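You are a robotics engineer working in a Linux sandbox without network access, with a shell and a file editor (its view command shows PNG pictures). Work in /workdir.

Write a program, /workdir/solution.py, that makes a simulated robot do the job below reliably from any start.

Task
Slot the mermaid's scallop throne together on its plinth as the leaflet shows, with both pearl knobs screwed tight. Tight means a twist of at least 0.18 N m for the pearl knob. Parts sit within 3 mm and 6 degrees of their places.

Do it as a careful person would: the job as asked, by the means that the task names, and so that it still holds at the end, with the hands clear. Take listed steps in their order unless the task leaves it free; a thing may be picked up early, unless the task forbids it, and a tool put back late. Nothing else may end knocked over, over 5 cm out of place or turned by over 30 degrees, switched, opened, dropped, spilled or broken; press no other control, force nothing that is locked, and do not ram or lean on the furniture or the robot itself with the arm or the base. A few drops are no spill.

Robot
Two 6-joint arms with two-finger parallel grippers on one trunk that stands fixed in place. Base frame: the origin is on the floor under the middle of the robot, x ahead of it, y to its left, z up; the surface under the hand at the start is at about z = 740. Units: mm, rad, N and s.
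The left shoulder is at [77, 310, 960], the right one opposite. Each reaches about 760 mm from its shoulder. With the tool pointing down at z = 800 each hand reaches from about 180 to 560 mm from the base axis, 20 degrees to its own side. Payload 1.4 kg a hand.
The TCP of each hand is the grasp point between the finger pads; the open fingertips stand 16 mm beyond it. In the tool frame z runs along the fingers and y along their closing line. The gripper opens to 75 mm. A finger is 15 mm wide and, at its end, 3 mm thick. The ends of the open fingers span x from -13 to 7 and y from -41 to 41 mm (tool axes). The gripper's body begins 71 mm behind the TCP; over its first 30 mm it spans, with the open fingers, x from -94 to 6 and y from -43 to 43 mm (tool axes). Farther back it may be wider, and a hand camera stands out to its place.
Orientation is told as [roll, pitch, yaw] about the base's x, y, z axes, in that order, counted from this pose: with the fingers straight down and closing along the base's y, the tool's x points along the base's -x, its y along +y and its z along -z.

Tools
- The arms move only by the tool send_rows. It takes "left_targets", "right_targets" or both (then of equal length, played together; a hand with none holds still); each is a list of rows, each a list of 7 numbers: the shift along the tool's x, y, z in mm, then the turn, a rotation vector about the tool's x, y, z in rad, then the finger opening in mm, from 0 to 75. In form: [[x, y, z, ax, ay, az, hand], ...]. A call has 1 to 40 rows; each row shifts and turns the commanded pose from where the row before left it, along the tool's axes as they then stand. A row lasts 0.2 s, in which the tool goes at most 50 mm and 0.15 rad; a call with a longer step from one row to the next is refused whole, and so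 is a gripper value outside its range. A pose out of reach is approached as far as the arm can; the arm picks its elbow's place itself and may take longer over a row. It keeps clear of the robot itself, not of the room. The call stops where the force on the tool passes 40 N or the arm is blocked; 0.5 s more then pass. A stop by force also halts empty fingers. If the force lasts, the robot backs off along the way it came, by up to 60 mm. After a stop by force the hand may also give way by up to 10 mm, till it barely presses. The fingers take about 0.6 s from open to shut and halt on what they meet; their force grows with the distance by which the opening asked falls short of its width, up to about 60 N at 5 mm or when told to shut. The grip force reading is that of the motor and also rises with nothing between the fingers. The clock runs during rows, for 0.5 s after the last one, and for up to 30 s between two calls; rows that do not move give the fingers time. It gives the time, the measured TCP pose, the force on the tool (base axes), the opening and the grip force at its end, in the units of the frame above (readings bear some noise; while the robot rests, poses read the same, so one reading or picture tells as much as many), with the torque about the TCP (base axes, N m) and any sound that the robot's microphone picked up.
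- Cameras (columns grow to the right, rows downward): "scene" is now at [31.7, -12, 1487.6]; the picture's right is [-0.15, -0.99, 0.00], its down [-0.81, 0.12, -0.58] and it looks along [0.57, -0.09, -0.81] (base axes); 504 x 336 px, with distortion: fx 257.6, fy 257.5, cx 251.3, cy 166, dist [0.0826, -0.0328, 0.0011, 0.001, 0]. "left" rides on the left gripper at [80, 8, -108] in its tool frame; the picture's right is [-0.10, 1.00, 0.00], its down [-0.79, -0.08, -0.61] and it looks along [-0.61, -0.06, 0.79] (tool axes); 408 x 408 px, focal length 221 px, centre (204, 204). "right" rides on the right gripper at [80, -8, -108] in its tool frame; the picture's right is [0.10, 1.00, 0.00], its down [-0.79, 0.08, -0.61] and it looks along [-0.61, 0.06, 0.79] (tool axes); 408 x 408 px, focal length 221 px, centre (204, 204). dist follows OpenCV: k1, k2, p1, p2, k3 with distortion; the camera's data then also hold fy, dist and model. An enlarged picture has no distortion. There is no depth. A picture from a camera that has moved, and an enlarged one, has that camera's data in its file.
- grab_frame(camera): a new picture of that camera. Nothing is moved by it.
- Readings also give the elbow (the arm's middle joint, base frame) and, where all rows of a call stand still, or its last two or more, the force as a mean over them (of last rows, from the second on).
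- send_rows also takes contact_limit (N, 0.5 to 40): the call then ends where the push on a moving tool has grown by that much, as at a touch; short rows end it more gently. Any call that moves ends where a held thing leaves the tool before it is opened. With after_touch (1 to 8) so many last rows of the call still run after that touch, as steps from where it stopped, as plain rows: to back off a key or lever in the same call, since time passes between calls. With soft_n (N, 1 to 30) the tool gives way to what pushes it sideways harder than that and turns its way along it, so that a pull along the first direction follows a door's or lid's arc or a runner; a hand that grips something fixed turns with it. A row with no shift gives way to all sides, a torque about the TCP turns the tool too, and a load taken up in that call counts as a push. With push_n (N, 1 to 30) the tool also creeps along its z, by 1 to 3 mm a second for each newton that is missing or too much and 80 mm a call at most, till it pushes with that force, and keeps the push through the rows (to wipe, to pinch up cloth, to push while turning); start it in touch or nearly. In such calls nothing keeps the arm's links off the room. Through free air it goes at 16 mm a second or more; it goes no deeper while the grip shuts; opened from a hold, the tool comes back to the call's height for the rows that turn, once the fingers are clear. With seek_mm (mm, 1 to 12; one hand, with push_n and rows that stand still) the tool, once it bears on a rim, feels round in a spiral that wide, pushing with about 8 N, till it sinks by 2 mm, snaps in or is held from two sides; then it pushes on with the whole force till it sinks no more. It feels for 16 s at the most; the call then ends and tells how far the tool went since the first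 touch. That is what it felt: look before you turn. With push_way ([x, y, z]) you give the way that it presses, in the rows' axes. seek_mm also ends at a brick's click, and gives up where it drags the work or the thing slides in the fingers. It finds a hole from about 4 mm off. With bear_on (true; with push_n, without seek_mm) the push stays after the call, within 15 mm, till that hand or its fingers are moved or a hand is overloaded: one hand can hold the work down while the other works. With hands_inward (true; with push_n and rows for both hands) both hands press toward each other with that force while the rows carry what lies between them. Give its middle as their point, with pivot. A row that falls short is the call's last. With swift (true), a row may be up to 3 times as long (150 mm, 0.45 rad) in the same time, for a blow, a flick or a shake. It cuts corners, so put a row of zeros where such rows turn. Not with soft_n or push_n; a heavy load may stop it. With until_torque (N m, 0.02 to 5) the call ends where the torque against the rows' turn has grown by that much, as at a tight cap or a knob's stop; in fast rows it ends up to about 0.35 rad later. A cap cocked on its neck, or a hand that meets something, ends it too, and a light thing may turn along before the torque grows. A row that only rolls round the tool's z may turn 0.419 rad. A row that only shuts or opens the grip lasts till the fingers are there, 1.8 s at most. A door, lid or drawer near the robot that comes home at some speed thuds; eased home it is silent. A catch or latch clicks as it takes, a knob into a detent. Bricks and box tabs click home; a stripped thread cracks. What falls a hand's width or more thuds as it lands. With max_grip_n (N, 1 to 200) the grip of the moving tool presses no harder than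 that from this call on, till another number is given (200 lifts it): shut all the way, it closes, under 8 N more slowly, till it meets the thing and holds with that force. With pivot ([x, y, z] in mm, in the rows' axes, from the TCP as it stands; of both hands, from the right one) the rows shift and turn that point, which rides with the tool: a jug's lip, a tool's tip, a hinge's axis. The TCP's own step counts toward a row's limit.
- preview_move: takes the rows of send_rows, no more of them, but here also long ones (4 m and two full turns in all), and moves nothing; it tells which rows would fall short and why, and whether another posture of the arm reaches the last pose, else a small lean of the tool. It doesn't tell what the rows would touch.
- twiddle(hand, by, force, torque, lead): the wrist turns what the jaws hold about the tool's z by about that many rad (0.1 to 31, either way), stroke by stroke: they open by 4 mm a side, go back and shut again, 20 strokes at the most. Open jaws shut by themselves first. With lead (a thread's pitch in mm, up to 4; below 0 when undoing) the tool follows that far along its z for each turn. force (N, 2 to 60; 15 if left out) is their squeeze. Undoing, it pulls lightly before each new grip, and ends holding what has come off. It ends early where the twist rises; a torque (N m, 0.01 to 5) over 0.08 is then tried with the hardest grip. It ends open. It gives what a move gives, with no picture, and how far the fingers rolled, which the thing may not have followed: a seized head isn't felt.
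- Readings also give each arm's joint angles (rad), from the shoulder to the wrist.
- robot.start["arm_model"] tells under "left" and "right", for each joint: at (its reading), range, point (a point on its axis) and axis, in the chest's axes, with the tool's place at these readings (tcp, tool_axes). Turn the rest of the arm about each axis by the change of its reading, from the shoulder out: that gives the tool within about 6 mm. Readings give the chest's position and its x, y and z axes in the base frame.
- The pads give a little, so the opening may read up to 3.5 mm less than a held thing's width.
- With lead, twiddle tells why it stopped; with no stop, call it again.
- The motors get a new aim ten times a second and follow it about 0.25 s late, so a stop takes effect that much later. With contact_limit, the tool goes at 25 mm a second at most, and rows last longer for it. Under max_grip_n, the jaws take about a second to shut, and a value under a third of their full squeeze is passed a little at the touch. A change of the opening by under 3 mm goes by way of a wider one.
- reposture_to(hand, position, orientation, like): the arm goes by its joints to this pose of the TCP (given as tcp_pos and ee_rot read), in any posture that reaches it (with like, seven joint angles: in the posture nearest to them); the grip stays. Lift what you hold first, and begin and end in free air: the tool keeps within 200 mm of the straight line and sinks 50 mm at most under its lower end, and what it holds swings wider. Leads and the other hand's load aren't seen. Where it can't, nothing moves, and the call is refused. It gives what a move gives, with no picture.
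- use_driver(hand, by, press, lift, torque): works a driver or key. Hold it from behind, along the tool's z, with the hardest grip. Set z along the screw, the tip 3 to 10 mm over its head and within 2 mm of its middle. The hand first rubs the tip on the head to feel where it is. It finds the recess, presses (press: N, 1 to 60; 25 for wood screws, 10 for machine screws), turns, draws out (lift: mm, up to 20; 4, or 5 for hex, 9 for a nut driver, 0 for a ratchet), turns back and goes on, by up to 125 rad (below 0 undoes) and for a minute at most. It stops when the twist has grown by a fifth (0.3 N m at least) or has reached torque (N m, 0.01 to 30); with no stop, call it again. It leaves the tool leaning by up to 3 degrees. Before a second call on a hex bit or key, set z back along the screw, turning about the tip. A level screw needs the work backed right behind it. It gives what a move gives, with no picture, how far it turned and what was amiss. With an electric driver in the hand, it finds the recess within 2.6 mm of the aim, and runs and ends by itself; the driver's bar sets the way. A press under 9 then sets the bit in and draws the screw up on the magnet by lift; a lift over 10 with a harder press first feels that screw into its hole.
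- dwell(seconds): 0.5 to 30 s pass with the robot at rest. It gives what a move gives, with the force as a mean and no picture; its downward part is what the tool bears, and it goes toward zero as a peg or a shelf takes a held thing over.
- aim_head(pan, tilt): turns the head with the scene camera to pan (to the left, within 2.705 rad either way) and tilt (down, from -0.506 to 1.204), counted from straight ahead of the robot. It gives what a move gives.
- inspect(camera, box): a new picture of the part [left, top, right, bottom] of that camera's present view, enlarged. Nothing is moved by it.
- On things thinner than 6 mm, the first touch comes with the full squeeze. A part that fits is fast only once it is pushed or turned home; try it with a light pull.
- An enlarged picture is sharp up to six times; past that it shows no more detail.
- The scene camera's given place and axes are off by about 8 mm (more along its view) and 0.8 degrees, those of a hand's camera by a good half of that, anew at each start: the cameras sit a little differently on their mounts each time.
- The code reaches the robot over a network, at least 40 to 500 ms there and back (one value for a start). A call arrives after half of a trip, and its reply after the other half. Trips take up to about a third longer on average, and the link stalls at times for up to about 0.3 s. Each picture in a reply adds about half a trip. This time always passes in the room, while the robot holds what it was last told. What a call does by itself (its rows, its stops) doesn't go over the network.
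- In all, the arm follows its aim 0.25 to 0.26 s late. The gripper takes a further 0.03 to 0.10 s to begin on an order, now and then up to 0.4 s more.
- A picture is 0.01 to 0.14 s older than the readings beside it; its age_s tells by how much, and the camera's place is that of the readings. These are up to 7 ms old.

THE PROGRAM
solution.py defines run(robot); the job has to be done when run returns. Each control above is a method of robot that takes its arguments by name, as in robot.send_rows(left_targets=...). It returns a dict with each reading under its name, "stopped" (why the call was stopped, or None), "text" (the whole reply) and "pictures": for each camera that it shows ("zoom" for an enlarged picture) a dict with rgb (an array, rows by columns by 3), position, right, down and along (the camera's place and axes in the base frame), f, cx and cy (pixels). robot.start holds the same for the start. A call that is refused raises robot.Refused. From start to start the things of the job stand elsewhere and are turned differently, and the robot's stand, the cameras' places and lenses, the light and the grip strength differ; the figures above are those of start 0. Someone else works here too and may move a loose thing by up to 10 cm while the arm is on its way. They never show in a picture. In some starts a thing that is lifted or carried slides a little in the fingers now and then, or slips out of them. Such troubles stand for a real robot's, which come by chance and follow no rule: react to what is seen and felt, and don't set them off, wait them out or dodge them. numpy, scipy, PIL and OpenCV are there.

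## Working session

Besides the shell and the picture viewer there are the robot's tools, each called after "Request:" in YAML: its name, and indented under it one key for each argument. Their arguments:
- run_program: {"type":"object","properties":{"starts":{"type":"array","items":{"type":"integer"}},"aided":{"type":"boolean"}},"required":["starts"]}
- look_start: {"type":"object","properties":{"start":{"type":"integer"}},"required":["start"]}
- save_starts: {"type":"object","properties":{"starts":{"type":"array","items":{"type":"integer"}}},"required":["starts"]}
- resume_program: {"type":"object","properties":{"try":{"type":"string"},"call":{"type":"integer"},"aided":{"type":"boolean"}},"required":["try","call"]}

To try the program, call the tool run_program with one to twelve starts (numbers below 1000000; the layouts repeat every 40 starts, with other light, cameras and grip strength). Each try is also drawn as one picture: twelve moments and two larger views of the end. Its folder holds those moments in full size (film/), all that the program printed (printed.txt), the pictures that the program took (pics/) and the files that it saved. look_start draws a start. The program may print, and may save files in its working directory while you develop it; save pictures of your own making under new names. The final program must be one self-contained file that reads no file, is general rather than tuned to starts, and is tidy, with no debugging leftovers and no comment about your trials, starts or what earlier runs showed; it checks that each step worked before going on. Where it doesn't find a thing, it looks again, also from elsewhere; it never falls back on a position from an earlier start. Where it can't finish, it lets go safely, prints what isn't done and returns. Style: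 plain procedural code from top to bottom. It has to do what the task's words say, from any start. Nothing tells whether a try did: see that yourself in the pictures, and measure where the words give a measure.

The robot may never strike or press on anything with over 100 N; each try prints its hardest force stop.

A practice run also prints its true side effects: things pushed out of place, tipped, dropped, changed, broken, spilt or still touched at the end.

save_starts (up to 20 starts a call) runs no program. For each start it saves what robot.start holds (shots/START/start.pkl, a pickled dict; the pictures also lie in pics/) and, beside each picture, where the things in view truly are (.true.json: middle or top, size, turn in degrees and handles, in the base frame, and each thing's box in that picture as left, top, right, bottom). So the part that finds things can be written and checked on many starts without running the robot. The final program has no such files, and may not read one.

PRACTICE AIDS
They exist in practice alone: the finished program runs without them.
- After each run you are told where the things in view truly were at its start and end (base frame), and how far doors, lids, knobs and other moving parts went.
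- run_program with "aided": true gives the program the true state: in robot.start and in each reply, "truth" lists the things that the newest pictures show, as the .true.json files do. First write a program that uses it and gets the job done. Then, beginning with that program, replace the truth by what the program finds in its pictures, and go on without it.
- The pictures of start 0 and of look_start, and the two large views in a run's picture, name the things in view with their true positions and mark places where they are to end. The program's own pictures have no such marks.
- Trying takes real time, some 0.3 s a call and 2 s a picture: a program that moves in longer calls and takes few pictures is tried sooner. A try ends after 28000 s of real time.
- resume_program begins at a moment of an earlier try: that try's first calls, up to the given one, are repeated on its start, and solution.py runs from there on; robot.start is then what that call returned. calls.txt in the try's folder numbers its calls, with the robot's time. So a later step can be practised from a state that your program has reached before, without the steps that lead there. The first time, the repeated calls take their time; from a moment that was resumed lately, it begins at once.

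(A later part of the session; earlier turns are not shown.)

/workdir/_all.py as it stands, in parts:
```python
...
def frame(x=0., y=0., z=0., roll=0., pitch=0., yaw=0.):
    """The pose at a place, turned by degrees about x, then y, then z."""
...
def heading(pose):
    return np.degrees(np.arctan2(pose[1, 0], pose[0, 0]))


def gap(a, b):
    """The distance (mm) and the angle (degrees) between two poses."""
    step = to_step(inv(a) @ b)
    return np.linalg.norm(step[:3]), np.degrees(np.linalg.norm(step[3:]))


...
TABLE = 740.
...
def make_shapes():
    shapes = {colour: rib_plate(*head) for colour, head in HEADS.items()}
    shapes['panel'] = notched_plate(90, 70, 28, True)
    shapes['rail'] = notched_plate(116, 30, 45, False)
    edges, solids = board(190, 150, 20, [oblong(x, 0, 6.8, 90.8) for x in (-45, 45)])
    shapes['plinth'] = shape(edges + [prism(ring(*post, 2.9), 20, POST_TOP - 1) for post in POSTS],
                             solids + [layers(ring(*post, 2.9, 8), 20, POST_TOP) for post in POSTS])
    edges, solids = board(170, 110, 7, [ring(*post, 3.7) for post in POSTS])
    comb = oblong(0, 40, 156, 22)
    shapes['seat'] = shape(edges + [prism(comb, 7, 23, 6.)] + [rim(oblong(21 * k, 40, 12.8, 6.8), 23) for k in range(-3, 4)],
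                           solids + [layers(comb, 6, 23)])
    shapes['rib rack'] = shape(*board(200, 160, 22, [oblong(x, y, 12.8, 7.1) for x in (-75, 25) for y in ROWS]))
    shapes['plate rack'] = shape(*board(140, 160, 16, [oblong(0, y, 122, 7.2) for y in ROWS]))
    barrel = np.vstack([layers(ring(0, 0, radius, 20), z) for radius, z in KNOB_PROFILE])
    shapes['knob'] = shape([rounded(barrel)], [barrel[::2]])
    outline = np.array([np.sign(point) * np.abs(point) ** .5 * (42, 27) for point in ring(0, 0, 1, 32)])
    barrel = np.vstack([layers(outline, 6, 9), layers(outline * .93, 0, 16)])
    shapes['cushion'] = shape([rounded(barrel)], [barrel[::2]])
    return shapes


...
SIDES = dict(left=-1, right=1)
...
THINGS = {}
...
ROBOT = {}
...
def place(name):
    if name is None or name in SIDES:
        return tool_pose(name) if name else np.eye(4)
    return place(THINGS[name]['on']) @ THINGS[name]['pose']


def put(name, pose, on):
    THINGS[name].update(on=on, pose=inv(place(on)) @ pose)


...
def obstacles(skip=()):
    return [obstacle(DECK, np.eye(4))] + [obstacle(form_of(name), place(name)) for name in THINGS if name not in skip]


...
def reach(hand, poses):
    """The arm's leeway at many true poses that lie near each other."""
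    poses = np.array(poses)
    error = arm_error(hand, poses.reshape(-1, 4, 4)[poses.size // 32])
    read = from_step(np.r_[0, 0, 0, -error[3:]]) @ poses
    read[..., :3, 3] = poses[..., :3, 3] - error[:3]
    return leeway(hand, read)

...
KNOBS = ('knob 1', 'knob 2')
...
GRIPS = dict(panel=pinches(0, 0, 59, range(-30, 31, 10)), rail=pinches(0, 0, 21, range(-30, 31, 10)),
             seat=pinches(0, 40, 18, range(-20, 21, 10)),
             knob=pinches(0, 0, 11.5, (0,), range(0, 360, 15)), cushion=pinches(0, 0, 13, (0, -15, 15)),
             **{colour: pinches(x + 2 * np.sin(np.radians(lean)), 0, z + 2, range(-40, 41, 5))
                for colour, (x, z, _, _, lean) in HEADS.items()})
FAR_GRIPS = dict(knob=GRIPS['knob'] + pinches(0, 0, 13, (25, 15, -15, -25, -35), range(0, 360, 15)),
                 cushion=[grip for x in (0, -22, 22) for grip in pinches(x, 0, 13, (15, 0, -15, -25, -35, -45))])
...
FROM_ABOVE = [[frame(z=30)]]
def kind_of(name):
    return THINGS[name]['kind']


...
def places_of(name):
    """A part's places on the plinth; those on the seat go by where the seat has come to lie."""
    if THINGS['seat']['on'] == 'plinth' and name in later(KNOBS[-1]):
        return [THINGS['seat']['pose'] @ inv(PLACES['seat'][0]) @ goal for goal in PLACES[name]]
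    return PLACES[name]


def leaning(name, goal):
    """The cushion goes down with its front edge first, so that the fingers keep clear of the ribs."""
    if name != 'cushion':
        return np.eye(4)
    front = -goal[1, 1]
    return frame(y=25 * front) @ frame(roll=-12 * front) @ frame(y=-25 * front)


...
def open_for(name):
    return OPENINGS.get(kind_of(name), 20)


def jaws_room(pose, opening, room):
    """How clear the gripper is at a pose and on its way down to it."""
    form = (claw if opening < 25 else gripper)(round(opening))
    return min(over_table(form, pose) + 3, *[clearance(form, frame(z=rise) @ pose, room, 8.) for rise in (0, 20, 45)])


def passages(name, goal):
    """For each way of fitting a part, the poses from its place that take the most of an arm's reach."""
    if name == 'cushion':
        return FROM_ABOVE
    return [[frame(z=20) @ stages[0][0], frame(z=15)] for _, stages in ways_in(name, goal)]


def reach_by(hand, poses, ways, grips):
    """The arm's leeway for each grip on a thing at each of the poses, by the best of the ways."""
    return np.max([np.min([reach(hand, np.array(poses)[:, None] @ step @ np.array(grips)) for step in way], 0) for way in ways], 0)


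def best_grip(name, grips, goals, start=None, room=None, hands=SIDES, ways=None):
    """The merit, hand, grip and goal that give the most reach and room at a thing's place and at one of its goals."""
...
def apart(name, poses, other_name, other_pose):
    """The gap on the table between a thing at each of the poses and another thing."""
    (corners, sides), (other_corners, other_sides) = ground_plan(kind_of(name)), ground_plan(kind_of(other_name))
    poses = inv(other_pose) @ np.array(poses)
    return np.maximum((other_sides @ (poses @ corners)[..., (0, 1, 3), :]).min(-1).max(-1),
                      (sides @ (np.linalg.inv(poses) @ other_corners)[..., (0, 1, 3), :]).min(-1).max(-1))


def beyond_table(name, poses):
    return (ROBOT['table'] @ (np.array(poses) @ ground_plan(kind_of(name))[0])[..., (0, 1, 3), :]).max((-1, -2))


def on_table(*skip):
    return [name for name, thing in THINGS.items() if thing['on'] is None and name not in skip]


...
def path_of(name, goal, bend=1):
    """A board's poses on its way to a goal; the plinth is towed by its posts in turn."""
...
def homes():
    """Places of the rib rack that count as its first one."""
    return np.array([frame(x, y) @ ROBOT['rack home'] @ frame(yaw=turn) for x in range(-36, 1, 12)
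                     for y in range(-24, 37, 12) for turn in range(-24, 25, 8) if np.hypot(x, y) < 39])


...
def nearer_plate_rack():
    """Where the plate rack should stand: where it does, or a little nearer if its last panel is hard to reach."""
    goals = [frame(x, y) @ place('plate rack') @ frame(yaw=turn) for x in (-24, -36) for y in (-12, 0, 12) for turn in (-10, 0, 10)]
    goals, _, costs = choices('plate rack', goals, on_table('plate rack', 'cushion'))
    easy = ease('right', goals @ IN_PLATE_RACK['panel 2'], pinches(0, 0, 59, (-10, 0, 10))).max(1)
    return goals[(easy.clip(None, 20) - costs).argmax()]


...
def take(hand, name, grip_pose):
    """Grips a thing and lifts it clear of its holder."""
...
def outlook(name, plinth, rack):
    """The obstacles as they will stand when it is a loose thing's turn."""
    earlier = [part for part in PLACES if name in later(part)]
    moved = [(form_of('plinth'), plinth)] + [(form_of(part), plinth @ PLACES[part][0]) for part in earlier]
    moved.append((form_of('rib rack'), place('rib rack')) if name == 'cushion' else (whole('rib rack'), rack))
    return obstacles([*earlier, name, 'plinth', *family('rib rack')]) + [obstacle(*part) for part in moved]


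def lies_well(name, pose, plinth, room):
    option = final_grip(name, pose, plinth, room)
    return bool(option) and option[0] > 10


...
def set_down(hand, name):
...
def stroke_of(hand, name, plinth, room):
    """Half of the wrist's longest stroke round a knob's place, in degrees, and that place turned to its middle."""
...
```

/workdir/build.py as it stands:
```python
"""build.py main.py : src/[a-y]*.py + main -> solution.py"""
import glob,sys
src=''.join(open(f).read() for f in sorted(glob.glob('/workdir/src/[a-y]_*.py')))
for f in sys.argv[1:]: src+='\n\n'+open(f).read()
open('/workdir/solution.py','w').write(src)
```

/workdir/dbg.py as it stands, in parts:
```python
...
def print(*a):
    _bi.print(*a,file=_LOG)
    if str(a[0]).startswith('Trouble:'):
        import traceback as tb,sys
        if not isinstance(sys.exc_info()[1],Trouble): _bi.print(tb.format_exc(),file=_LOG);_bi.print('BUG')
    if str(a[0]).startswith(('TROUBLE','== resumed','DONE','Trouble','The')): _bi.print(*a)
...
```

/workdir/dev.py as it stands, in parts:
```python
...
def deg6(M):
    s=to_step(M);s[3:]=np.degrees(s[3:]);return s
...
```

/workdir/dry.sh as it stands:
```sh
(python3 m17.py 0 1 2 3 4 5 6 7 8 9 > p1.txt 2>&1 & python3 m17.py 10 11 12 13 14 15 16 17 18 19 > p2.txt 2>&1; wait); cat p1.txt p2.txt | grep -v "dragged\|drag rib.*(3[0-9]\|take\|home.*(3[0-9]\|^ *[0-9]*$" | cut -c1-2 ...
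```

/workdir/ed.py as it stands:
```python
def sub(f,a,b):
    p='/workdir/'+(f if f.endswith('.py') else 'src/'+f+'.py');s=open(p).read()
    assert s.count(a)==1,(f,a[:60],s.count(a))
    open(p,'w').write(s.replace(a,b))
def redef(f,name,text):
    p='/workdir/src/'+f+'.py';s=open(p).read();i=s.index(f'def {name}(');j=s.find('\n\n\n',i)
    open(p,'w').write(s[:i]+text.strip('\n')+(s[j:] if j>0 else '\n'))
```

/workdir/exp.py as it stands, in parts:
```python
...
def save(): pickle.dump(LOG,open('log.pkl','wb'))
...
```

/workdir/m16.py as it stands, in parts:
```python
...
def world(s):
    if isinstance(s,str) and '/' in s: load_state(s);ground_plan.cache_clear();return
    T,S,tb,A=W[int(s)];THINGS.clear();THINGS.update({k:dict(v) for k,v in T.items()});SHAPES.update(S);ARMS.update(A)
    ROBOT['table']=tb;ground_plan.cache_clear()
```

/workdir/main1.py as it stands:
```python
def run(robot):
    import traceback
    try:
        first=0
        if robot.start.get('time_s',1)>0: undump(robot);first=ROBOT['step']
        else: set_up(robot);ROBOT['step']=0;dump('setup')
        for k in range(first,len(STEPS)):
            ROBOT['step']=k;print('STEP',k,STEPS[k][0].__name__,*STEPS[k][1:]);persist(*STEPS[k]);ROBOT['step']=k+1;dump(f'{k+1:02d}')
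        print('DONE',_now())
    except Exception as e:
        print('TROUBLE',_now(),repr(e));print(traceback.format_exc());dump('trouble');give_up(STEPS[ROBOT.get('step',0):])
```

```bash
cd /workdir && cat m16.py | head -30; cat > t8.py <<'E'
from m16 import *
import dev
for s,n in (('9','cushion'),('16','knob 2'),('17','knob 2'),('19','knob 1')):
    world(s);g=np.array(FAR_GRIPS[kind_of(n)]);room=obstacles([n])
    ok=np.array([jaws_room(place(n)@k,open_for(n),room)>1 for k in g])
    print(s,n,place(n)[:2,3],[(h,[round(reach(h,frame(z=z)@place(n)@g[ok]).max()) for z in (0,20,30,45)]) for h in SIDES])
    g=np.array(GRIPS[kind_of(n)]);ok=np.array([jaws_room(place(n)@k,open_for(n),room)>1 for k in g])
    if ok.any(): print('    upright',[(h,[round(reach(h,frame(z=z)@place(n)@g[ok]).max()) for z in (0,20,30,45)]) for h in SIDES])
E
python3 t8.py 2>&1 | head; grep -A9 "^1[679] " p2.txt | cut -c1-150
```

```text
from dev import *
import dev,time,lay
W=pickle.load(open('worlds2.pkl','rb'))
def world(s):
    if isinstance(s,str) and '/' in s: load_state(s);ground_plan.cache_clear();return
    T,S,tb,A=W[int(s)];THINGS.clear();THINGS.update({k:dict(v) for k,v in T.items()});SHAPES.update(S);ARMS.update(A)
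    ROBOT['table']=tb;ground_plan.cache_clear()
9 cushion [529.19  74.6 ] [('left', [14, 11, 10, 8]), ('right', [-59, -61, -62, -64])]
    upright [('left', [-28, -30, -32, -34]), ('right', [-59, -61, -62, -64])]
16 knob 2 [283.9   43.61] [('left', [115, 109, 110, 112]), ('right', [132, 133, 130, 130])]
    upright [('left', [114, 107, 103, 97]), ('right', [91, 84, 81, 76])]
17 knob 2 [239.82  65.53] [('left', [114, 106, 102, 96]), ('right', [136, 128, 126, 128])]
    upright [('left', [114, 106, 102, 96]), ('right', [87, 81, 77, 72])]
19 knob 1 [383.37  14.8 ] [('left', [139, 140, 138, 137]), ('right', [141, 139, 137, 136])]
    upright [('left', [89, 82, 79, 74]), ('right', [67, 67, 67, 64])]
16 [338. -12.] -60 [0. 0.] 0
   take left knob 2 0 -> [280. 220.] 60
   drag plinth (36, 'right', 0)[322.1  -29.81] -78
   drag plinth (37, 'right', 0)[346.9  -12.09] -67
   dragged
   home [0. 0.] 1 (np.float64(36.2644877020516), 'left')
   knob 2,NONE 47
17 [314.   0.] -60 [0. 0.] 0
   take right knob 1 15 -> [240. 160.] -30
   take left knob 2 0 -> [240. 260.] 0
   drag plinth (36, 'left', 0)[300.72 -15.57] -75
   drag plinth (37, 'right', 0)[321.52  -0.01] -66
   dragged
   home [0. 0.] 1 (np.float64(36.28023496677232), 'left')
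   knob 2,NONE 43
18 [ 326. -144.] -80 [-75.  30.] -24
   take right knob 1 0 -> [ 240. -460.] -30
--
19 [398.   0.] -70 [-90.  60.] 0
   take right knob 1 0 -> [ 300. -220.] 0
   take right knob 2 15 -> [ 280. -320.] 30
   take right cushion 45 -> [ 300. -420.] -96
   drag rib rack (36, 'left', 0)[455.14 238.01] -100
   drag plinth (34, 'right', 15)[388.98  -8.31] -79
   drag plinth (36, 'right', 0)[402.33  -0.68] -73
   dragged
   home [34. 24.] -1 (np.float64(27.642488584638965), 'left')
   knob 1,NONE purple 1,15,l,30 28
```

```bash
cd /workdir && cat > t8.py <<'E'
from m16 import *
import dev
world('9');ROBOT['rack home']=place('rib rack');put('plate rack',nearer_plate_rack(),None)
name='cushion';plinth=frame(386,12,TABLE,yaw=-70);rack=frame(-75,45)@place('rib rack')@frame(yaw=12)
start, now = place(name), obstacles([name])
swept = [(board, pose) for board, goal in (('plinth', plinth), ('rib rack', rack)) for pose in path_of(board, goal) if gap(place(board), goal)[0] > 1]
print([(b,round(float(apart(name,start,b,p))),round(float(apart(name,start,b,place(b))))) for b,p in swept])
grips = [grip for grip in FAR_GRIPS[kind_of(name)] if max(reach(hand, [frame(z=20) @ start @ grip])[0] for hand in SIDES) > 6 and jaws_room(start @ grip, open_for(name), now) > 1]
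print([(deg6(g),reach('left',[frame(z=30)@start@g])) for g in grips])
spots = np.array([frame(x, y, TABLE) for x in range(240, 600, 20) for y in range(-460, 420, 20)])
spots = spots[beyond_table(name, spots) < -15]
others = swept + [(thing, place(thing)) for thing in on_table(name)] + [('rib rack', ROBOT['rack home'])]
gaps = np.min([apart(name, spots, *thing) for thing in others], 0).clip(None, 60)
print([(s[:2,3].astype(int).tolist(),int(g)) for s,g in zip(spots,gaps) if g>12])
print([(n,place(n)[:2,3].round()) for n in on_table()])
E
python3 t8.py 2>&1 | head | cut -c1-1500
```

```text
[('plinth', 7, 26), ('plinth', 13, 26), ('plinth', 36, 26), ('plinth', 45, 26), ('plinth', 44, 26), ('plinth', 43, 26), ('plinth', 44, 26), ('rib rack', 15, 14), ('rib rack', 19, 14), ('rib rack', 27, 14), ('rib rack', 37, 14), ('rib rack', 49, 14), ('rib rack', 62, 14)]
[(array([ 19.93,   0.  ,  20.73,   0.  , 165.  ,   0.  ]), array([10.06]))]
[([280, -440], 31), ([280, -420], 51), ([280, -400], 60), ([280, -380], 60), ([280, -360], 49), ([300, -440], 29), ([300, -420], 35), ([300, -400], 42), ([300, -380], 49), ([300, -360], 43), ([300, -340], 24), ([320, -420], 16), ([320, -400], 23), ([320, -380], 30), ([320, -360], 37), ([320, -340], 19), ([340, -360], 18), ([340, -340], 15), ([540, 80], 14), ([580, 60], 16)]
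[('plinth', array([483., -78.])), ('seat', array([ 428., -256.])), ('rib rack', array([523., 229.])), ('plate rack', array([ 468., -425.])), ('cushion', array([529.,  75.])), ('knob 1', array([ 323., -162.])), ('knob 2', array([324.,  55.])), ('wall', array([ -71., -433.])), ('clutter 0', array([0., 0.])), ('clutter 1', array([0., 0.])), ('clutter 2', array([0., 0.])), ('leaflet 3', array([661., -97.])), ('leaflet 4', array([629., -89.]))]
```

```bash
cd /workdir && ls shots/9/pics/ | head; python3 -c "
from PIL import Image
import glob
f=glob.glob('shots/9/pics/*scene.png')[0];im=Image.open(f);im.resize((1260,840),Image.BICUBIC).save('v/a.png')"
```

```text
000_left.json
000_left.png
000_left.true.json
000_right.json
000_right.png
000_right.true.json
000_scene.json
000_scene.png
000_scene.true.json
```

View /workdir/v/a.png

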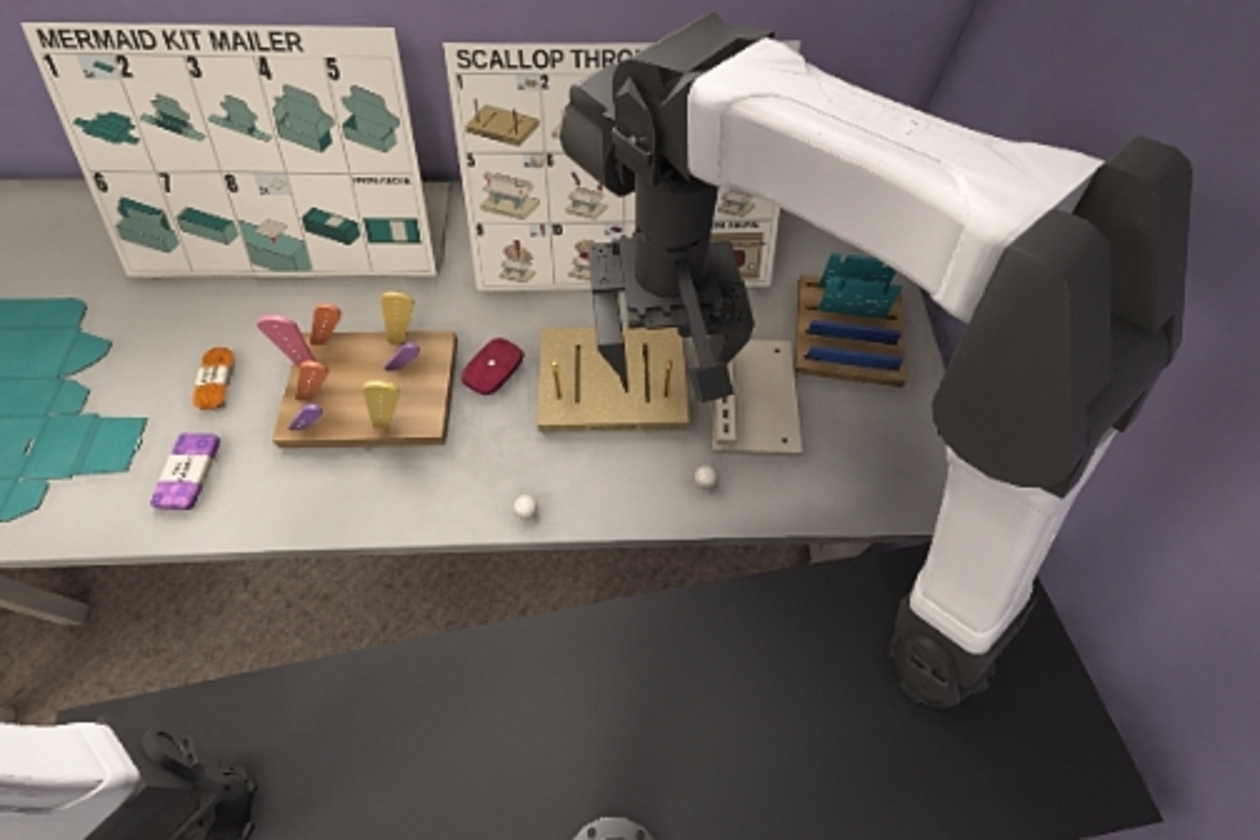

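```bash
cd /workdir && cat > t9.py <<'E'
from ed import *
redef('j_handle','stow','''
def free_spots(name, others, *teams):
    """Places on the table clear of the others, the best first: roomy, near, and in reach of a hand from each team."""
    spots = np.array([frame(x, y, TABLE) for x in range(220, 600, 20) for y in range(-460, 420, 20)])
    spots = spots[beyond_table(name, spots) < -15]
    gaps = np.min([apart(name, spots, *thing) for thing in others], 0).clip(None, 60)
    spare = np.min([np.max([reach(hand, spots @ GRIPS['knob'][0]) for hand in team or SIDES], 0) for team in teams], 0)
    order = np.argsort(.04 * np.linalg.norm((spots - place(name))[:, :3, 3], axis=1) - gaps - spare.clip(None, 40))
    return spots[order[gaps[order] > 12]]


def stow(name, plinth, rack):
    """If need be, moves a loose thing out of the boards' ways, or to where a hand can take it up upright at its turn."""
    start, now, then = place(name), obstacles([name]), outlook(name, plinth, rack)
    swept = [(board, pose) for board, goal in (('plinth', plinth), ('rib rack', rack))
             for pose in path_of(board, goal) if gap(place(board), goal)[0] > 1]
    in_the_way = any(apart(name, start, board, pose) < min(apart(name, start, board, place(board)) - 4, 14) for board, pose in swept)
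    if not in_the_way and lies_well(name, start, plinth, then):
        return
    grips = np.array([grip for grip in FAR_GRIPS[kind_of(name)] if jaws_room(start @ grip, open_for(name), now) > 1]).reshape(-1, 4, 4)
    movers = [hand for hand in SIDES if len(grips) and reach_by(hand, [start], FROM_ABOVE, grips).max() > 6]
    others = swept + [(thing, place(thing)) for thing in on_table(name)] + [('rib rack', ROBOT['rack home'])]
    option, weighed = None, 0
    for free in free_spots(name, others, movers, fitters(name, plinth, then)) if movers else ():
        goals = [free @ frame(yaw=heading(start) + turn) for turn in (0, 30, -30, 60, -60, 90, -90)]
        goals = [goal for goal in goals if beyond_table(name, goal) < -10 and min(apart(name, goal, *thing) for thing in others) > 18]
        move = best_grip(name, grips, goals, room=now, hands=movers)
        if move and lies_well(name, move[3], plinth, then):
            option = move
            break
        option, weighed = option or (in_the_way and move), weighed + bool(move)
        if weighed > 40:
            break
    if option:
        _, hand, grip_pose, THINGS[name]['spot'] = option
        take(hand, name, grip_pose)
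        set_down(hand, name)
''')
redef('i_plan','final_grip','''
def fitters(name, plinth, room):
    """The hands that may fit a part; a knob needs a wrist with room to turn at its place."""
    return [hand for hand in SIDES if name not in KNOBS or stroke_of(hand, name, plinth, room)[0] >= 40]


def final_grip(name, start, plinth, room):
    """The best grip for taking a part from start to its place."""
    goals = [plinth @ goal @ leaning(name, goal) for goal in places_of(name)]
    return best_grip(name, GRIPS[kind_of(name)], goals, start, room, fitters(name, plinth, room),
                     [passages(name, goal) for goal in places_of(name)])
''')
E
python3 t9.py; sh dry.sh | grep -v "drag plinth\|plate rack"
```

```text
0 [386.  12.] -70 [-75.  45.] 0
   home [34. 16.] -1 (np.float64(28.12670085248268), 'left')
   purple 1,17,l,30 orange 1,17,l,25 cushion,12,r,15 28
1 [374. -12.] -70 [-75.  15.] 0
2 [410. -84.] -10 [-135.   30.] 0
   home [27. 24.] 1 (np.float64(27.55731400363874), 'left')
   purple 1,15,l,40 orange 1,11,l,40 27
3 [290. -12.] -60 [0. 0.] 0
4 [386. -36.] -70 [-90.  15.] 0
   orange 1,17,l,35 40
5 [386. -36.] -70 [-105.   15.] 0
6 [ 338. -108.] -80 [-105.  -15.] -24
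   orange 1,11,r,30 cushion,10,r,0 46
7 [374. -12.] -70 [-75.   0.] 0
8 [ 338. -204.] -90 [-75. -15.] -12
   pink 1,13,r,40 cushion,11,r,15 50
9 [386.  12.] -70 [-75.  45.] 12
   cushion,16,l,15 34
10 [302.   0.] -60 [0. 0.] 0
11 [350.   0.] -70 [-90.  30.] 0
12 [362.  24.] -70 [-45.  30.] 0
   cushion,10,l,15 39
13 [386.  12.] -70 [-60.  15.] 0
14 [398. -36.] -70 [-90.  30.] 0
   purple 1,18,l,35 orange 1,16,l,35 45
15 [386. -36.] -80 [-90.  30.] 12
   home [34.  8.] 1 (np.float64(28.009623504894062), 'left')
   orange 1,16,l,35 yellow 2,17,l,10 39
16 [338. -12.] -60 [0. 0.] 0
17 [314.   0.] -60 [0. 0.] 0
18 [ 326. -144.] -80 [-75.  30.] -24
19 [398.   0.] -70 [-90.  60.] 0
   home [34. 24.] -1 (np.float64(27.642488584638965), 'left')
   purple 1,15,l,30 30
```

```bash
cd /workdir && python3 build.py dbg.py main1.py && python3 -c "import ast;ast.parse(open('solution.py').read())"
```

```text
(no output)
```

Request:
run_program:
  starts: [48,59,49,56]

```text
start 48: the program ran to its end; ended at 1854 s after 868 calls; force stops 0; side effects: none; picture: runs/034_start48/film.png
truly, at the start (base frame, mm): throne plinth middle [469.0, -224.0, 789.0], turned -84.0 degrees; teal side panel middle [415.0, -534.0, 783.0], turned -98.0 degrees; blue cross rail middle [332.0, -522.0, 763.0], turned -98.0 degrees; teal side panel middle [457.0, -540.0, 783.0], turned -98.0 degrees; blue cross rail middle [373.0, -528.0, 763.0], turned -98.0 degrees; throne seat middle [432.0, -393.0, 751.0], turned -8.0 degrees; pink shell rib middle [564.0, 134.0, 808.0], turned -117.0 degrees; yellow shell rib middle [549.0, 10.0, 803.0], turned -117.0 degrees; yellow shell rib middle [436.0, 67.0, 803.0], turned -117.0 degrees; orange shell rib middle [517.0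, 134.0, 792.0], turned -117.0 degrees; orange shell rib middle [592.0, 96.0, 792.0], turned -117.0 degrees; purple shell rib middle [511.0, 29.0, 780.0], turned -117.0 degrees; purple shell rib middle [481.0, 156.0, 780.0], turned -117.0 degrees; red velvet cushion middle [557.0, -88.0, 749.0], turned -7.0 degrees; pearl knob middle [360.0, -115.0, 752.0], turned -145.0 degrees; pearl knob middle [310.0, -324.0, 752.0], turned -30.0 degrees
truly, at the end (base frame, mm): throne plinth middle [362.0, -204.0, 789.0], turned -92.0 degrees; teal side panel middle [364.0, -159.0, 785.0], turned -2.0 degrees; blue cross rail middle [391.0, -205.0, 805.0], turned 88.0 degrees; teal side panel middle [361.0, -249.0, 785.0], turned -2.0 degrees; blue cross rail middle [504.0, -113.0, 755.0], turned 120.0 degrees; throne seat middle [432.0, -393.0, 751.0], turned -8.0 degrees; pink shell rib middle [487.0, 127.0, 808.0], turned -129.0 degrees; yellow shell rib middle [448.0, 7.0, 803.0], turned -129.0 degrees; yellow shell rib middle [349.0, 88.0, 803.0], turned -129.0 degrees; orange shell rib middle [444.0, 135.0, 792.0], turned -129.0 degrees; orange shell rib middle [509.0, 82.0, 792.0], turned -129.0 degrees; purple shell rib middle [415.0, 33.0, 780.0], turned -129.0 degrees; purple shell rib middle [413.0, 164.0, 780.0], turned -129.0 degrees; red velvet cushion middle [502.0, -275.0, 749.0], turned 24.0 degrees; pearl knob middle [268.0, -394.0, 752.0], turned 154.0 degrees; pearl knob middle [248.0, -455.0, 752.0], turned -1.0 degrees
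Trouble: the rail 1 does not go in
Trouble: the rail 2 does not go in
Trouble: the rail 2 does not go in
Trouble: the rail 2 does not go in
Trouble: the rail 2 does not go in
Trouble: the rail 2 does not go in
TROUBLE [1822s #855] Trouble('the attempts are used up')

start 59: the program ran to its end; ended at 2752 s after 1344 calls; force stops 0; side effects: none; picture: runs/034_start59/film.png
truly, at the start (base frame, mm): throne plinth middle [502.0, -134.0, 789.0], turned -113.0 degrees; teal side panel middle [493.0, -452.0, 783.0], turned -97.0 degrees; blue cross rail middle [410.0, -442.0, 763.0], turned -97.0 degrees; teal side panel middle [535.0, -457.0, 783.0], turned -97.0 degrees; blue cross rail middle [452.0, -447.0, 763.0], turned -97.0 degrees; throne seat middle [464.0, -299.0, 751.0], turned -24.0 degrees; pink shell rib middle [580.0, 255.0, 808.0], turned -99.0 degrees; yellow shell rib middle [603.0, 132.0, 803.0], turned -99.0 degrees; yellow shell rib middle [479.0, 151.0, 803.0], turned -99.0 degrees; orange shell rib middle [535.0, 240.0, 792.0], turned -99.0 degrees; orange shell rib middle [618.0, 227.0, 792.0], turned -99.0 degrees; purple shell rib middle [561.0, 138.0, 780.0], turned -99.0 degrees; purple shell rib middle [494.0, 250.0, 780.0], turned -99.0 degrees; red velvet cushion middle [592.0, 18.0, 749.0], turned -7.0 degrees; pearl knob middle [386.0, 17.0, 752.0], turned 124.0 degrees; pearl knob middle [380.0, 93.0, 752.0], turned 44.0 degrees
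truly, at the end (base frame, mm): throne plinth middle [412.0, 16.0, 789.0], turned -73.0 degrees; teal side panel middle [399.0, 59.0, 785.0], turned 17.0 degrees; teal side panel middle [425.0, -27.0, 785.0], turned -163.0 degrees; throne seat middle [412.0, 15.0, 831.0], turned -74.0 degrees; pink shell rib middle [451.0, 26.0, 889.0], turned 106.0 degrees; yellow shell rib middle [461.0, -12.0, 884.0], turned -74.0 degrees; yellow shell rib middle [439.0, 64.0, 884.0], turned 106.0 degrees; orange shell rib middle [433.0, 88.0, 873.0], turned 106.0 degrees; orange shell rib middle [469.0, -35.0, 873.0], turned -74.0 degrees; purple shell rib middle [427.0, 104.0, 860.0], turned 106.0 degrees; purple shell rib middle [474.0, -52.0, 860.0], turned -74.0 degrees; red velvet cushion middle [405.0, 15.0, 836.0], turned 106.0 degrees; pearl knob middle [398.0, -59.0, 839.0], turned 131.0 degrees; pearl knob middle [359.0, 71.0, 839.0], turned 173.0 degrees; tail fabric middle [469.0, 394.0, 748.0], turned -13.0 degrees; panel rack middle [472.0, -450.0, 748.0], turned -97.0 degrees
Trouble: the rail 1 does not go in
Trouble: the rail 1 does not go in
Trouble: the rail 1 does not go in
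DONE [2749s #1344]

start 49: the program ran to its end; ended at 2048 s after 1087 calls; force stops 0; side effects: none; picture: runs/034_start49/film.png
truly, at the start (base frame, mm): throne plinth middle [474.0, -89.0, 789.0], turned -99.0 degrees; teal side panel middle [515.0, -430.0, 783.0], turned -110.0 degrees; blue cross rail middle [435.0, -402.0, 763.0], turned -110.0 degrees; teal side panel middle [554.0, -444.0, 783.0], turned -110.0 degrees; blue cross rail middle [475.0, -416.0, 763.0], turned -110.0 degrees; throne seat middle [419.0, -267.0, 751.0], turned -13.0 degrees; pink shell rib middle [545.0, 290.0, 808.0], turned -99.0 degrees; yellow shell rib middle [568.0, 167.0, 803.0], turned -99.0 degrees; yellow shell rib middle [443.0, 187.0, 803.0], turned -99.0 degrees; orange shell rib middle [500.0, 275.0, 792.0], turned -99.0 degrees; orange shell rib middle [583.0, 262.0, 792.0], turned -99.0 degrees; purple shell rib middle [526.0, 173.0, 780.0], turned -99.0 degrees; purple shell rib middle [459.0, 285.0, 780.0], turned -99.0 degrees; red velvet cushion middle [519.0, 64.0, 749.0], turned -43.0 degrees; pearl knob middle [311.0, -175.0, 752.0], turned -153.0 degrees; pearl knob middle [312.0, 43.0, 752.0], turned 81.0 degrees
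truly, at the end (base frame, mm): throne plinth middle [354.0, 21.0, 789.0], turned -30.0 degrees; teal side panel middle [315.0, 44.0, 785.0], turned 60.0 degrees; teal side panel middle [393.0, -1.0, 785.0], turned 60.0 degrees; throne seat middle [355.0, 22.0, 831.0], turned -30.0 degrees; pink shell rib middle [377.0, 59.0, 889.0], turned 150.0 degrees; yellow shell rib middle [410.0, 38.0, 884.0], turned -30.0 degrees; yellow shell rib middle [341.0, 76.0, 884.0], turned 150.0 degrees; orange shell rib middle [320.0, 88.0, 873.0], turned 150.0 degrees; orange shell rib middle [432.0, 26.0, 873.0], turned -30.0 degrees; purple shell rib middle [304.0, 97.0, 860.0], turned 150.0 degrees; purple shell rib middle [446.0, 15.0, 860.0], turned -30.0 degrees; red velvet cushion middle [352.0, 14.0, 836.0], turned 150.0 degrees; pearl knob middle [396.0, -43.0, 839.0], turned -23.0 degrees; pearl knob middle [278.0, 25.0, 839.0], turned 147.0 degrees; tail fabric middle [434.0, 429.0, 748.0], turned -13.0 degrees; panel rack middle [472.0, -438.0, 748.0], turned -108.0 degrees
Trouble: the cushion is not where it was
Trouble: the rail 1 does not go in
The cushion may be out of its place.
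DONE [2044s #1087]

start 56: the program ran to its end; ended at 2077 s after 1095 calls; force stops 0; side effects: none; picture: runs/034_start56/film.png
truly, at the start (base frame, mm): throne plinth middle [388.0, -87.0, 789.0], turned -101.0 degrees; teal side panel middle [335.0, -391.0, 783.0], turned -95.0 degrees; blue cross rail middle [251.0, -383.0, 763.0], turned -95.0 degrees; teal side panel middle [376.0, -395.0, 783.0], turned -95.0 degrees; blue cross rail middle [293.0, -387.0, 763.0], turned -95.0 degrees; throne seat middle [333.0, -238.0, 751.0], turned -18.0 degrees; pink shell rib middle [474.0, 290.0, 808.0], turned -99.0 degrees; yellow shell rib middle [497.0, 167.0, 803.0], turned -99.0 degrees; yellow shell rib middle [372.0, 187.0, 803.0], turned -99.0 degrees; orange shell rib middle [429.0, 275.0, 792.0], turned -99.0 degrees; orange shell rib middle [512.0, 262.0, 792.0], turned -99.0 degrees; purple shell rib middle [455.0, 173.0, 780.0], turned -99.0 degrees; purple shell rib middle [388.0, 285.0, 780.0], turned -99.0 degrees; red velvet cushion middle [448.0, 70.0, 749.0], turned -38.0 degrees; pearl knob middle [298.0, 122.0, 752.0], turned 5.0 degrees; pearl knob middle [276.0, 41.0, 752.0], turned 150.0 degrees
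truly, at the end (base frame, mm): throne plinth middle [331.0, -8.0, 789.0], turned -67.0 degrees; teal side panel middle [314.0, 33.0, 785.0], turned 23.0 degrees; teal side panel middle [349.0, -50.0, 785.0], turned 23.0 degrees; throne seat middle [332.0, -8.0, 831.0], turned -67.0 degrees; pink shell rib middle [371.0, 9.0, 889.0], turned 113.0 degrees; yellow shell rib middle [385.0, -28.0, 884.0], turned -67.0 degrees; yellow shell rib middle [353.0, 44.0, 884.0], turned 113.0 degrees; orange shell rib middle [343.0, 67.0, 873.0], turned 113.0 degrees; orange shell rib middle [395.0, -51.0, 873.0], turned -67.0 degrees; purple shell rib middle [336.0, 83.0, 860.0], turned 113.0 degrees; purple shell rib middle [400.0, -67.0, 860.0], turned -67.0 degrees; red velvet cushion middle [325.0, -11.0, 836.0], turned -66.0 degrees; pearl knob middle [272.0, 40.0, 839.0], turned -93.0 degrees; pearl knob middle [326.0, -85.0, 839.0], turned 166.0 degrees; panel rack middle [313.0, -389.0, 748.0], turned -95.0 degrees; tail fabric middle [363.0, 429.0, 748.0], turned -13.0 degrees
Trouble: the rail 1 does not go in
Trouble: the rail 1 does not go in
Trouble: the cushion is not where it was
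DONE [2074s #1095]
```

```bash
cd /workdir; awk '/STEP 4 /,/STEP 5 /' runs/034_start48/log.txt | grep -v "spot\|sight\|travel\|in_hand" | sed 's/  */ /g; s/\[ /[/g' | cut -c1-140 | sed -n 7,50p; echo; awk '/STEP 4 /,/STEP 5 /' runs/034_start59/log.txt | grep -v "spot\|sight\|travel\|in_hand" | sed 's/  */ /g; s/\[ /[/g' | cut -c1-140 | sed -n 7,50p
```

```text
 taken [390s #197] width 5.2 lag [0.2 1.9 1.2] z 42.9
 gauged [403s #201] [3.7 -1.9 64.9] [-7.7 -0.2 -0.4]
 bring 202 F [0. 0. 0.] want [4. -3. 48.4] miss [-0.9 -0.6 1.3] ang [-8.2 0.1 0.2] lag [0.9 2. -3.9]
 bring 203 F [0. 0. 0.] want [4. -3. 39.4] miss [-0. 0.5 -0.7] ang [-8.3 -0. 0.4] lag [1.5 2.1 -3.2]
 gauged [407s #205] [3.7 -2.5 38.9] [-8.1 0. 0.4]
 bring 206 F [0. 0. 0.] want [4. -3. 35.4] miss [0.3 -0.3 -0.4] ang [-7.9 0. 0.1] lag [1.1 1.7 -2.8]
 bring 207 F [0. 0. 0.] want [4. -3. 33.9] miss [0.4 -0.6 -0. ] ang [-7.8 0. 0.1] lag [0.5 1.3 -2.9]
 bring 208 F [0. 0. -3.] want [4. -0. 30.] miss [0.5 3.2 -5.2] ang [-7.3 -0. -0.3] lag [-1.2 1.5 -4. ]
 bring 209 F [1. 0. -2.] want [4. 3. 18.] miss [6.7 0.2 -0.6] ang [-0.1 4.1 -0.1] lag [1.5 2.6 -7.1]
 bring 210 F [-2. -0. -4.] want [-5. 3. 16.] miss [1.7 -1.1 2.4] ang [-0.2 5.3 -0.2] lag [-5.6 -7. -12.1]
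 bring 211 F [-2.5 0. -4. ] want [-5. 3. 11.] miss [0.1 -1. 5. ] ang [-0.1 2.6 -0.7] lag [-7.1 -9.4 -14.3]
 bring 212 F [2.5 -0. -4. ] want [5. 3. 11.] miss [8.6 -0.8 3.8] ang [-0.1 0.2 -0.1] lag [1.6 10. -15.5]
 bring 213 F [-2.5 0. -4. ] want [-5. 3. 11.] miss [0.5 -1.4 4.6] ang [-0.1 2.1 -0.4] lag [-7.4 -9.6 -13.8]
 bring 214 F [0. 0. -2.] want [0. 3. 4.] miss [-0.6 -1.2 10.6] ang [-0.3 0.4 -0.3] lag [-2. 2.7 -17.3]
 bring 215 F [0. 0. 0.] want [-0.6 -1.2 14.6] miss [0.2 -0.1 1.1] ang [-0.5 0.6 -0.3] lag [0.5 1. -4. ]
 bring 217 F [0. 0. 0.] want [-4. -3. 48.4] miss [0.3 0.2 2.8] ang [-7.6 -0.4 -0.4] lag [1.8 1.7 -0.5]
 bring 218 F [0. 0. 0.] want [-4. -3. 39.4] miss [0.7 -1.7 3.7] ang [-8.5 -0.2 -0.3] lag [0.3 1.1 -4.1]
 gauged [439s #220] [-3.3 -4.5 42.9] [-8.6 -0.5 -0.2]
 bring 221 F [0. 0. 0.] want [-4. -3. 35.4] miss [-0.3 0.8 -1.2] ang [-8. -0.1 0.2] lag [1.2 1.5 -2.9]
 bring 222 F [0. 0. 0.] want [-4. -3. 33.9] miss [-1.1 1.3 -1.7] ang [-7.7 0.3 0.1] lag [2.4 2.4 -1.2]
 bring 223 F [0. 0. -3.] want [-4. 0. 30.] miss [0.8 1.9 -4.2] ang [-7.2 -0.2 -0. ] lag [-0.6 2.6 -3.4]
 bring 224 F [-1. 0. -2.] want [-4. 3. 18.] miss [-3.1 0.3 -2.2] ang [0. -5.1 -0.3] lag [-0.4 0.2 -2.8]
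 bring 225 F [2. -0. -4.] want [5. 3. 16.] miss [2. 0.6 -3.8] ang [0.2 -6.2 0.1] lag [2.6 12. -4.9]
 bring 226 F [2.5 0. -4. ] want [5. 3. 11.] miss [4. 0.7 1. ] ang [0.3 -4.1 -0.2] lag [4.2 14.3 -10. ]
 bring 227 F [-2.5 -0. -4. ] want [-5. 3. 11.] miss [2.8 -1.1 1.7] ang [-0.3 -2.8 0. ] lag [-5.7 -11.8 -9.6]
 bring 228 F [2.5 0. -4. ] want [5. 3. 11.] miss [5.2 -1. 1.4] ang [-0.1 -3.9 0. ] lag [2.6 13. -10.5]
 bring 229 F [0. 0. -2.] want [-0. 3. 4.] miss [5.1 -1.5 9.2] ang [-0.3 -1.3 -0. ] lag [-0.4 -0.9 -14.2]
 bring 230 F [0. 0. 0.] want [5.1 -1.5 13.2] miss [1.3 0.4 1. ] ang [-0.2 -1.6 0.1] lag [2.8 1.2 -2.2]
 bring 232 F [0. 0. 0.] want [4. -3. 48.4] miss [-0.2 -0.4 2.2] ang [-8. 0. 0.3] lag [2.1 1.5 1.1]
 bring 233 F [0. 0. 0.] want [4. -3. 39.4] miss [1.3 -1.4 4.9] ang [-8.3 -0.3 -0.2] lag [0.8 0.4 -3.6]
 gauged [473s #235] [5.2 -3.8 44.5] [-8.6 -0.3 -0.2]
 bring 236 F [0. 0. 0.] want [4. -3. 35.4] miss [-0.3 0.2 -1.3] ang [-8.2 0.2 -0.1] lag [1.1 0.6 -2.4]
 bring 237 F [0. 0. 0.] want [4. -3. 33.9] miss [-0.7 -0.1 -0.2] ang [-8.1 0.2 -0.2] lag [1.1 1.2 -2.2]
 bring 238 F [0. 0. -3.] want [4. 0. 30.] miss [0.8 3.5 -4.5] ang [-7.2 -0.1 0.2] lag [-0.2 1.3 -4.1]
 bring 239 F [1. -0. -2.] want [4. 3. 18.] miss [6. 0.4 -0.5] ang [0.1 4.2 0.3] lag [2.3 3.2 -6.7]
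 bring 240 F [-2. 0. -4.] want [-5. 3. 16.] miss [1.3 -0.6 2.2] ang [0.1 5.6 0. ] lag [-4.5 -6.9 -11.4]
 bring 241 F [-2.5 -0. -4. ] want [-5. 3. 11.] miss [-1.1 -1.1 5. ] ang [-0.2 2.9 0.1] lag [-6.2 -8.4 -13.7]
 bring 242 F [2.5 0. -4. ] want [5. 3. 11.] miss [4.8 -0.3 3.8] ang [0.1 0.8 0. ] lag [2.9 13.5 -15. ]
 bring 243 F [-2.5 -0. -4. ] want [-5. 3. 11.] miss [-1. -1.4 4.7] ang [-0.1 2.3 -0. ] lag [-6.5 -8.1 -13.3]
 bring 244 F [0. 0. -2.] want [-0. 3. 4.] miss [-0.5 -0.9 10.1] ang [-0.2 0.3 0.2] lag [-1. 2.6 -16.2]
 bring 245 F [0. 0. 0.] want [-0.5 -0.9 14.1] miss [-1.4 0.2 1.3] ang [-0.1 0.4 0.2] lag [1.3 2.5 -3.5]
 bring 247 F [0. 0. 0.] want [-4. -3. 48.4] miss [1.4 -0.6 2. ] ang [-7.8 -0.4 0.3] lag [1.2 2. 0.4]
 bring 248 F [0. 0. 0.] want [-4. -3. 39.4] miss [0.2 -0.8 3.5] ang [-8.5 -0.2 -0.3] lag [0.6 1.9 -3. ]
 gauged [505s #250] [-3.1 -3.4 42.8] [-8.5 -0.3 -0.4]

 taken [375s #176] width 5.2 lag [-0.2 -1.2 2.6] z 39.5
 gauged [388s #180] [-5.2 -4.6 67.9] [-8.1 0.1 -0.7]
 bring 181 F [0. 0. 0.] want [-4. -3. 48.4] miss [-0.1 -0.1 -0.3] ang [-8.3 0.1 -0. ] lag [-1.1 0.4 -4.5]
 bring 182 F [0. 0. 0.] want [-4. -3. 39.4] miss [0.1 0.9 -2. ] ang [-7.7 0.1 0.1] lag [-0.3 0.5 -2.5]
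 gauged [392s #184] [-3.8 -2. 37.8] [-7.7 0. 0.3]
 bring 185 F [0. 0. 0.] want [-4. -3. 35.4] miss [-0.1 -0.7 -0.4] ang [-7.9 -0. -0.1] lag [-1.1 0.4 -2.1]
 bring 186 F [0. 0. 0.] want [-4. -3. 33.9] miss [0.6 -0.1 0.1] ang [-7.9 0. 0. ] lag [-1.1 -0.3 -2.2]
 bring 187 F [0. 0. -3.] want [-4. -0. 30.] miss [-0.1 3.4 -7.4] ang [-7.2 0.2 0.2] lag [-6.5 -5.7 -7.4]
 bring 188 F [-1. 0. -2.] want [-4. 3. 18.] miss [-5.9 -0.1 -0.3] ang [-0.5 -4.7 -0.3] lag [-4.9 -5.2 -11.2]
 bring 189 F [2. -0. -4.] want [5. 3. 16.] miss [2.5 1.6 -3.1] ang [0.1 -5.9 0.3] lag [-9.8 2.2 -12. ]
 bring 190 F [2.5 -0. -4. ] want [5. 3. 11.] miss [4.5 1.7 0.6] ang [0.3 -4.2 0. ] lag [-10.1 5.4 -14.8]
 bring 191 F [-2.5 0. -4. ] want [-5. 3. 11.] miss [-0.2 0.1 0.7] ang [0. -2.6 -0.4] lag [-5.7 -23.2 -20.7]
 bring 192 F [2.5 -0. -4. ] want [5. 3. 11.] miss [5.2 1.5 1.2] ang [0.1 -3.6 0.3] lag [-9.9 4.5 -15.5]
 bring 193 F [0. 0. -2.] want [-0. 3. 4.] miss [5.6 0.6 9. ] ang [-0. -1.5 0. ] lag [-2.9 -8. -18.7]
 wiggled [6.8 0.6 11.7 0.1 -2.3 -0.3]
 bring 195 F [0. 0. 0.] want [6.8 0.6 11.7] miss [1.4 -0.3 1.7] ang [0. -2.5 -0.6] lag [-1. -1.6 -3.9]
 bring 197 F [0. 0. 0.] want [4. -3. 48.4] miss [0.7 0.8 0.9] ang [-7.7 -0.3 0.1] lag [1.2 -1.9 3.3]
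 bring 198 F [0. 0. 0.] want [4. -3. 39.4] miss [-0.7 -1.3 3.5] ang [-8.5 0.1 0. ] lag [0.1 -1.5 -0.2]
 gauged [432s #200] [3.8 -3.3 41.9] [-8.4 -0.2 0.1]
 bring 201 F [0. 0. 0.] want [4. -3. 35.4] miss [1.2 0.8 2.6] ang [-8.3 -0.2 -0.2] lag [1.3 -2.3 -2.7]
 bring 202 F [0. 0. 0.] want [4. -3. 33.9] miss [0.1 -0.4 0.6] ang [-8.1 -0. 0.1] lag [0.9 -2.5 -3.4]
 bring 203 F [0. 0. -3.] want [4. -0. 30.] miss [1.1 1. -0.4] ang [-7.8 -0.3 -0.1] lag [-5.9 -9.6 -15.8]
 bring 204 F [0. 2. -3.] want [4. 3.4 29. ] miss [0. 6.4 -7.8] ang [-6.5 -0.1 0. ] lag [-16.8 -13.3 -13.2]
 bring 205 F [1. 0. -2.] want [4. 3. 18.] miss [6.1 0.8 1.8] ang [-0.2 4.3 0.3] lag [-1.5 -3. -12. ]
 bring 206 F [-2. -0. -4.] want [-5. 3. 16.] miss [-2.7 0.2 3.1] ang [0.1 5.7 -0.4] lag [-4.3 -17.9 -22.3]
 bring 207 F [-2.5 0. -4. ] want [-5. 3. 11.] miss [-3.7 -0.3 5. ] ang [0. 2.3 -0.5] lag [-4.7 -21.2 -25.1]
 bring 208 F [2.5 -0. -4. ] want [5. 3. 11.] miss [5.4 0.7 5.1] ang [0.2 0.2 0.4] lag [-8.2 4.2 -21. ]
 bring 209 F [-2.5 0. -4. ] want [-5. 3. 11.] miss [-3.9 -0.8 4.9] ang [-0.2 2. -0.5] lag [-5.2 -21. -25. ]
 bring 210 F [0. 0. -2.] want [0. 3. 4.] miss [-2.4 -0.6 11.7] ang [-0.6 0.2 -0.1] lag [-3.8 -3.6 -22.7]
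 bring 211 F [0. 0. 0.] want [-2.5 -0.6 15.8] miss [-1. 0.1 1.7] ang [-1. 0.3 -0. ] lag [0.9 -1.5 -5.1]
 bring 213 F [0. 0. 0.] want [-4. -3. 48.4] miss [-0.6 -0.2 2.6] ang [-7.6 -0.2 0.1] lag [1.7 0.6 2.8]
 bring 214 F [0. 0. 0.] want [-4. -3. 39.4] miss [0.8 -1.8 4.6] ang [-8.5 -0.5 0.1] lag [0.5 -0.4 -1.7]
 gauged [472s #216] [-3.5 -5.6 43.4] [-8.4 -0.9 0.1]
 bring 217 F [0. 0. 0.] want [-4. -3. 35.4] miss [0.2 -0. 1.8] ang [-8.3 -0.2 -0.1] lag [0.7 -0.5 -3.5]
 bring 218 F [0. 0. 0.] want [-4. -3. 33.9] miss [-1.3 0. -0.8] ang [-8. 0.1 -0.2] lag [0.3 0.7 -2.7]
 bring 219 F [0. 0. -3.] want [-4. -0. 30.] miss [-1.7 3.8 -7.4] ang [-7. 0.7 -0. ] lag [-5.1 -3.1 -8. ]
 bring 220 F [-1. -0. -2.] want [-4. 3. 18.] miss [-5.8 -0.1 -0.2] ang [-0.2 -4. -0.5] lag [-3.4 -4.7 -11.9]
 bring 221 F [2. 0. -4.] want [5. 3. 16.] miss [0.7 0.9 2.6] ang [0. -5.6 0.1] lag [-9.4 5. -18.3]
 bring 222 F [2.5 -0. -4. ] want [5. 3. 11.] miss [3.6 0.8 5. ] ang [-0. -3. 0.3] lag [-9.3 6.9 -20. ]
 bring 223 F [-2.5 0. -4. ] want [-5. 3. 11.] miss [-5.9 -0.4 4.2] ang [-0.5 -1. -0.7] lag [-5.8 -17.5 -24.7]
 bring 224 F [2.5 -0. -4. ] want [5. 3. 11.] miss [4.5 1.1 4.1] ang [0.1 -2.7 0.2] lag [-8.8 6. -19.1]
 bring 225 F [0. 0. -2.] want [0. 3. 4.] miss [6.5 0.3 10. ] ang [-0.1 -1.8 0. ] lag [-1.4 -7.7 -20.3]
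 bring 226 F [0. 0. 0.] want [6.5 0.3 14. ] miss [1. 0. 1.1] ang [-0. -1.8 0.1] lag [0.6 -0.2 -3.8]
 bring 228 F [0. 0. 0.] want [4. -3. 48.4] miss [0.5 1.1 -0.4] ang [-7.6 -0. 0.2] lag [1.1 -0.3 2.8]
```

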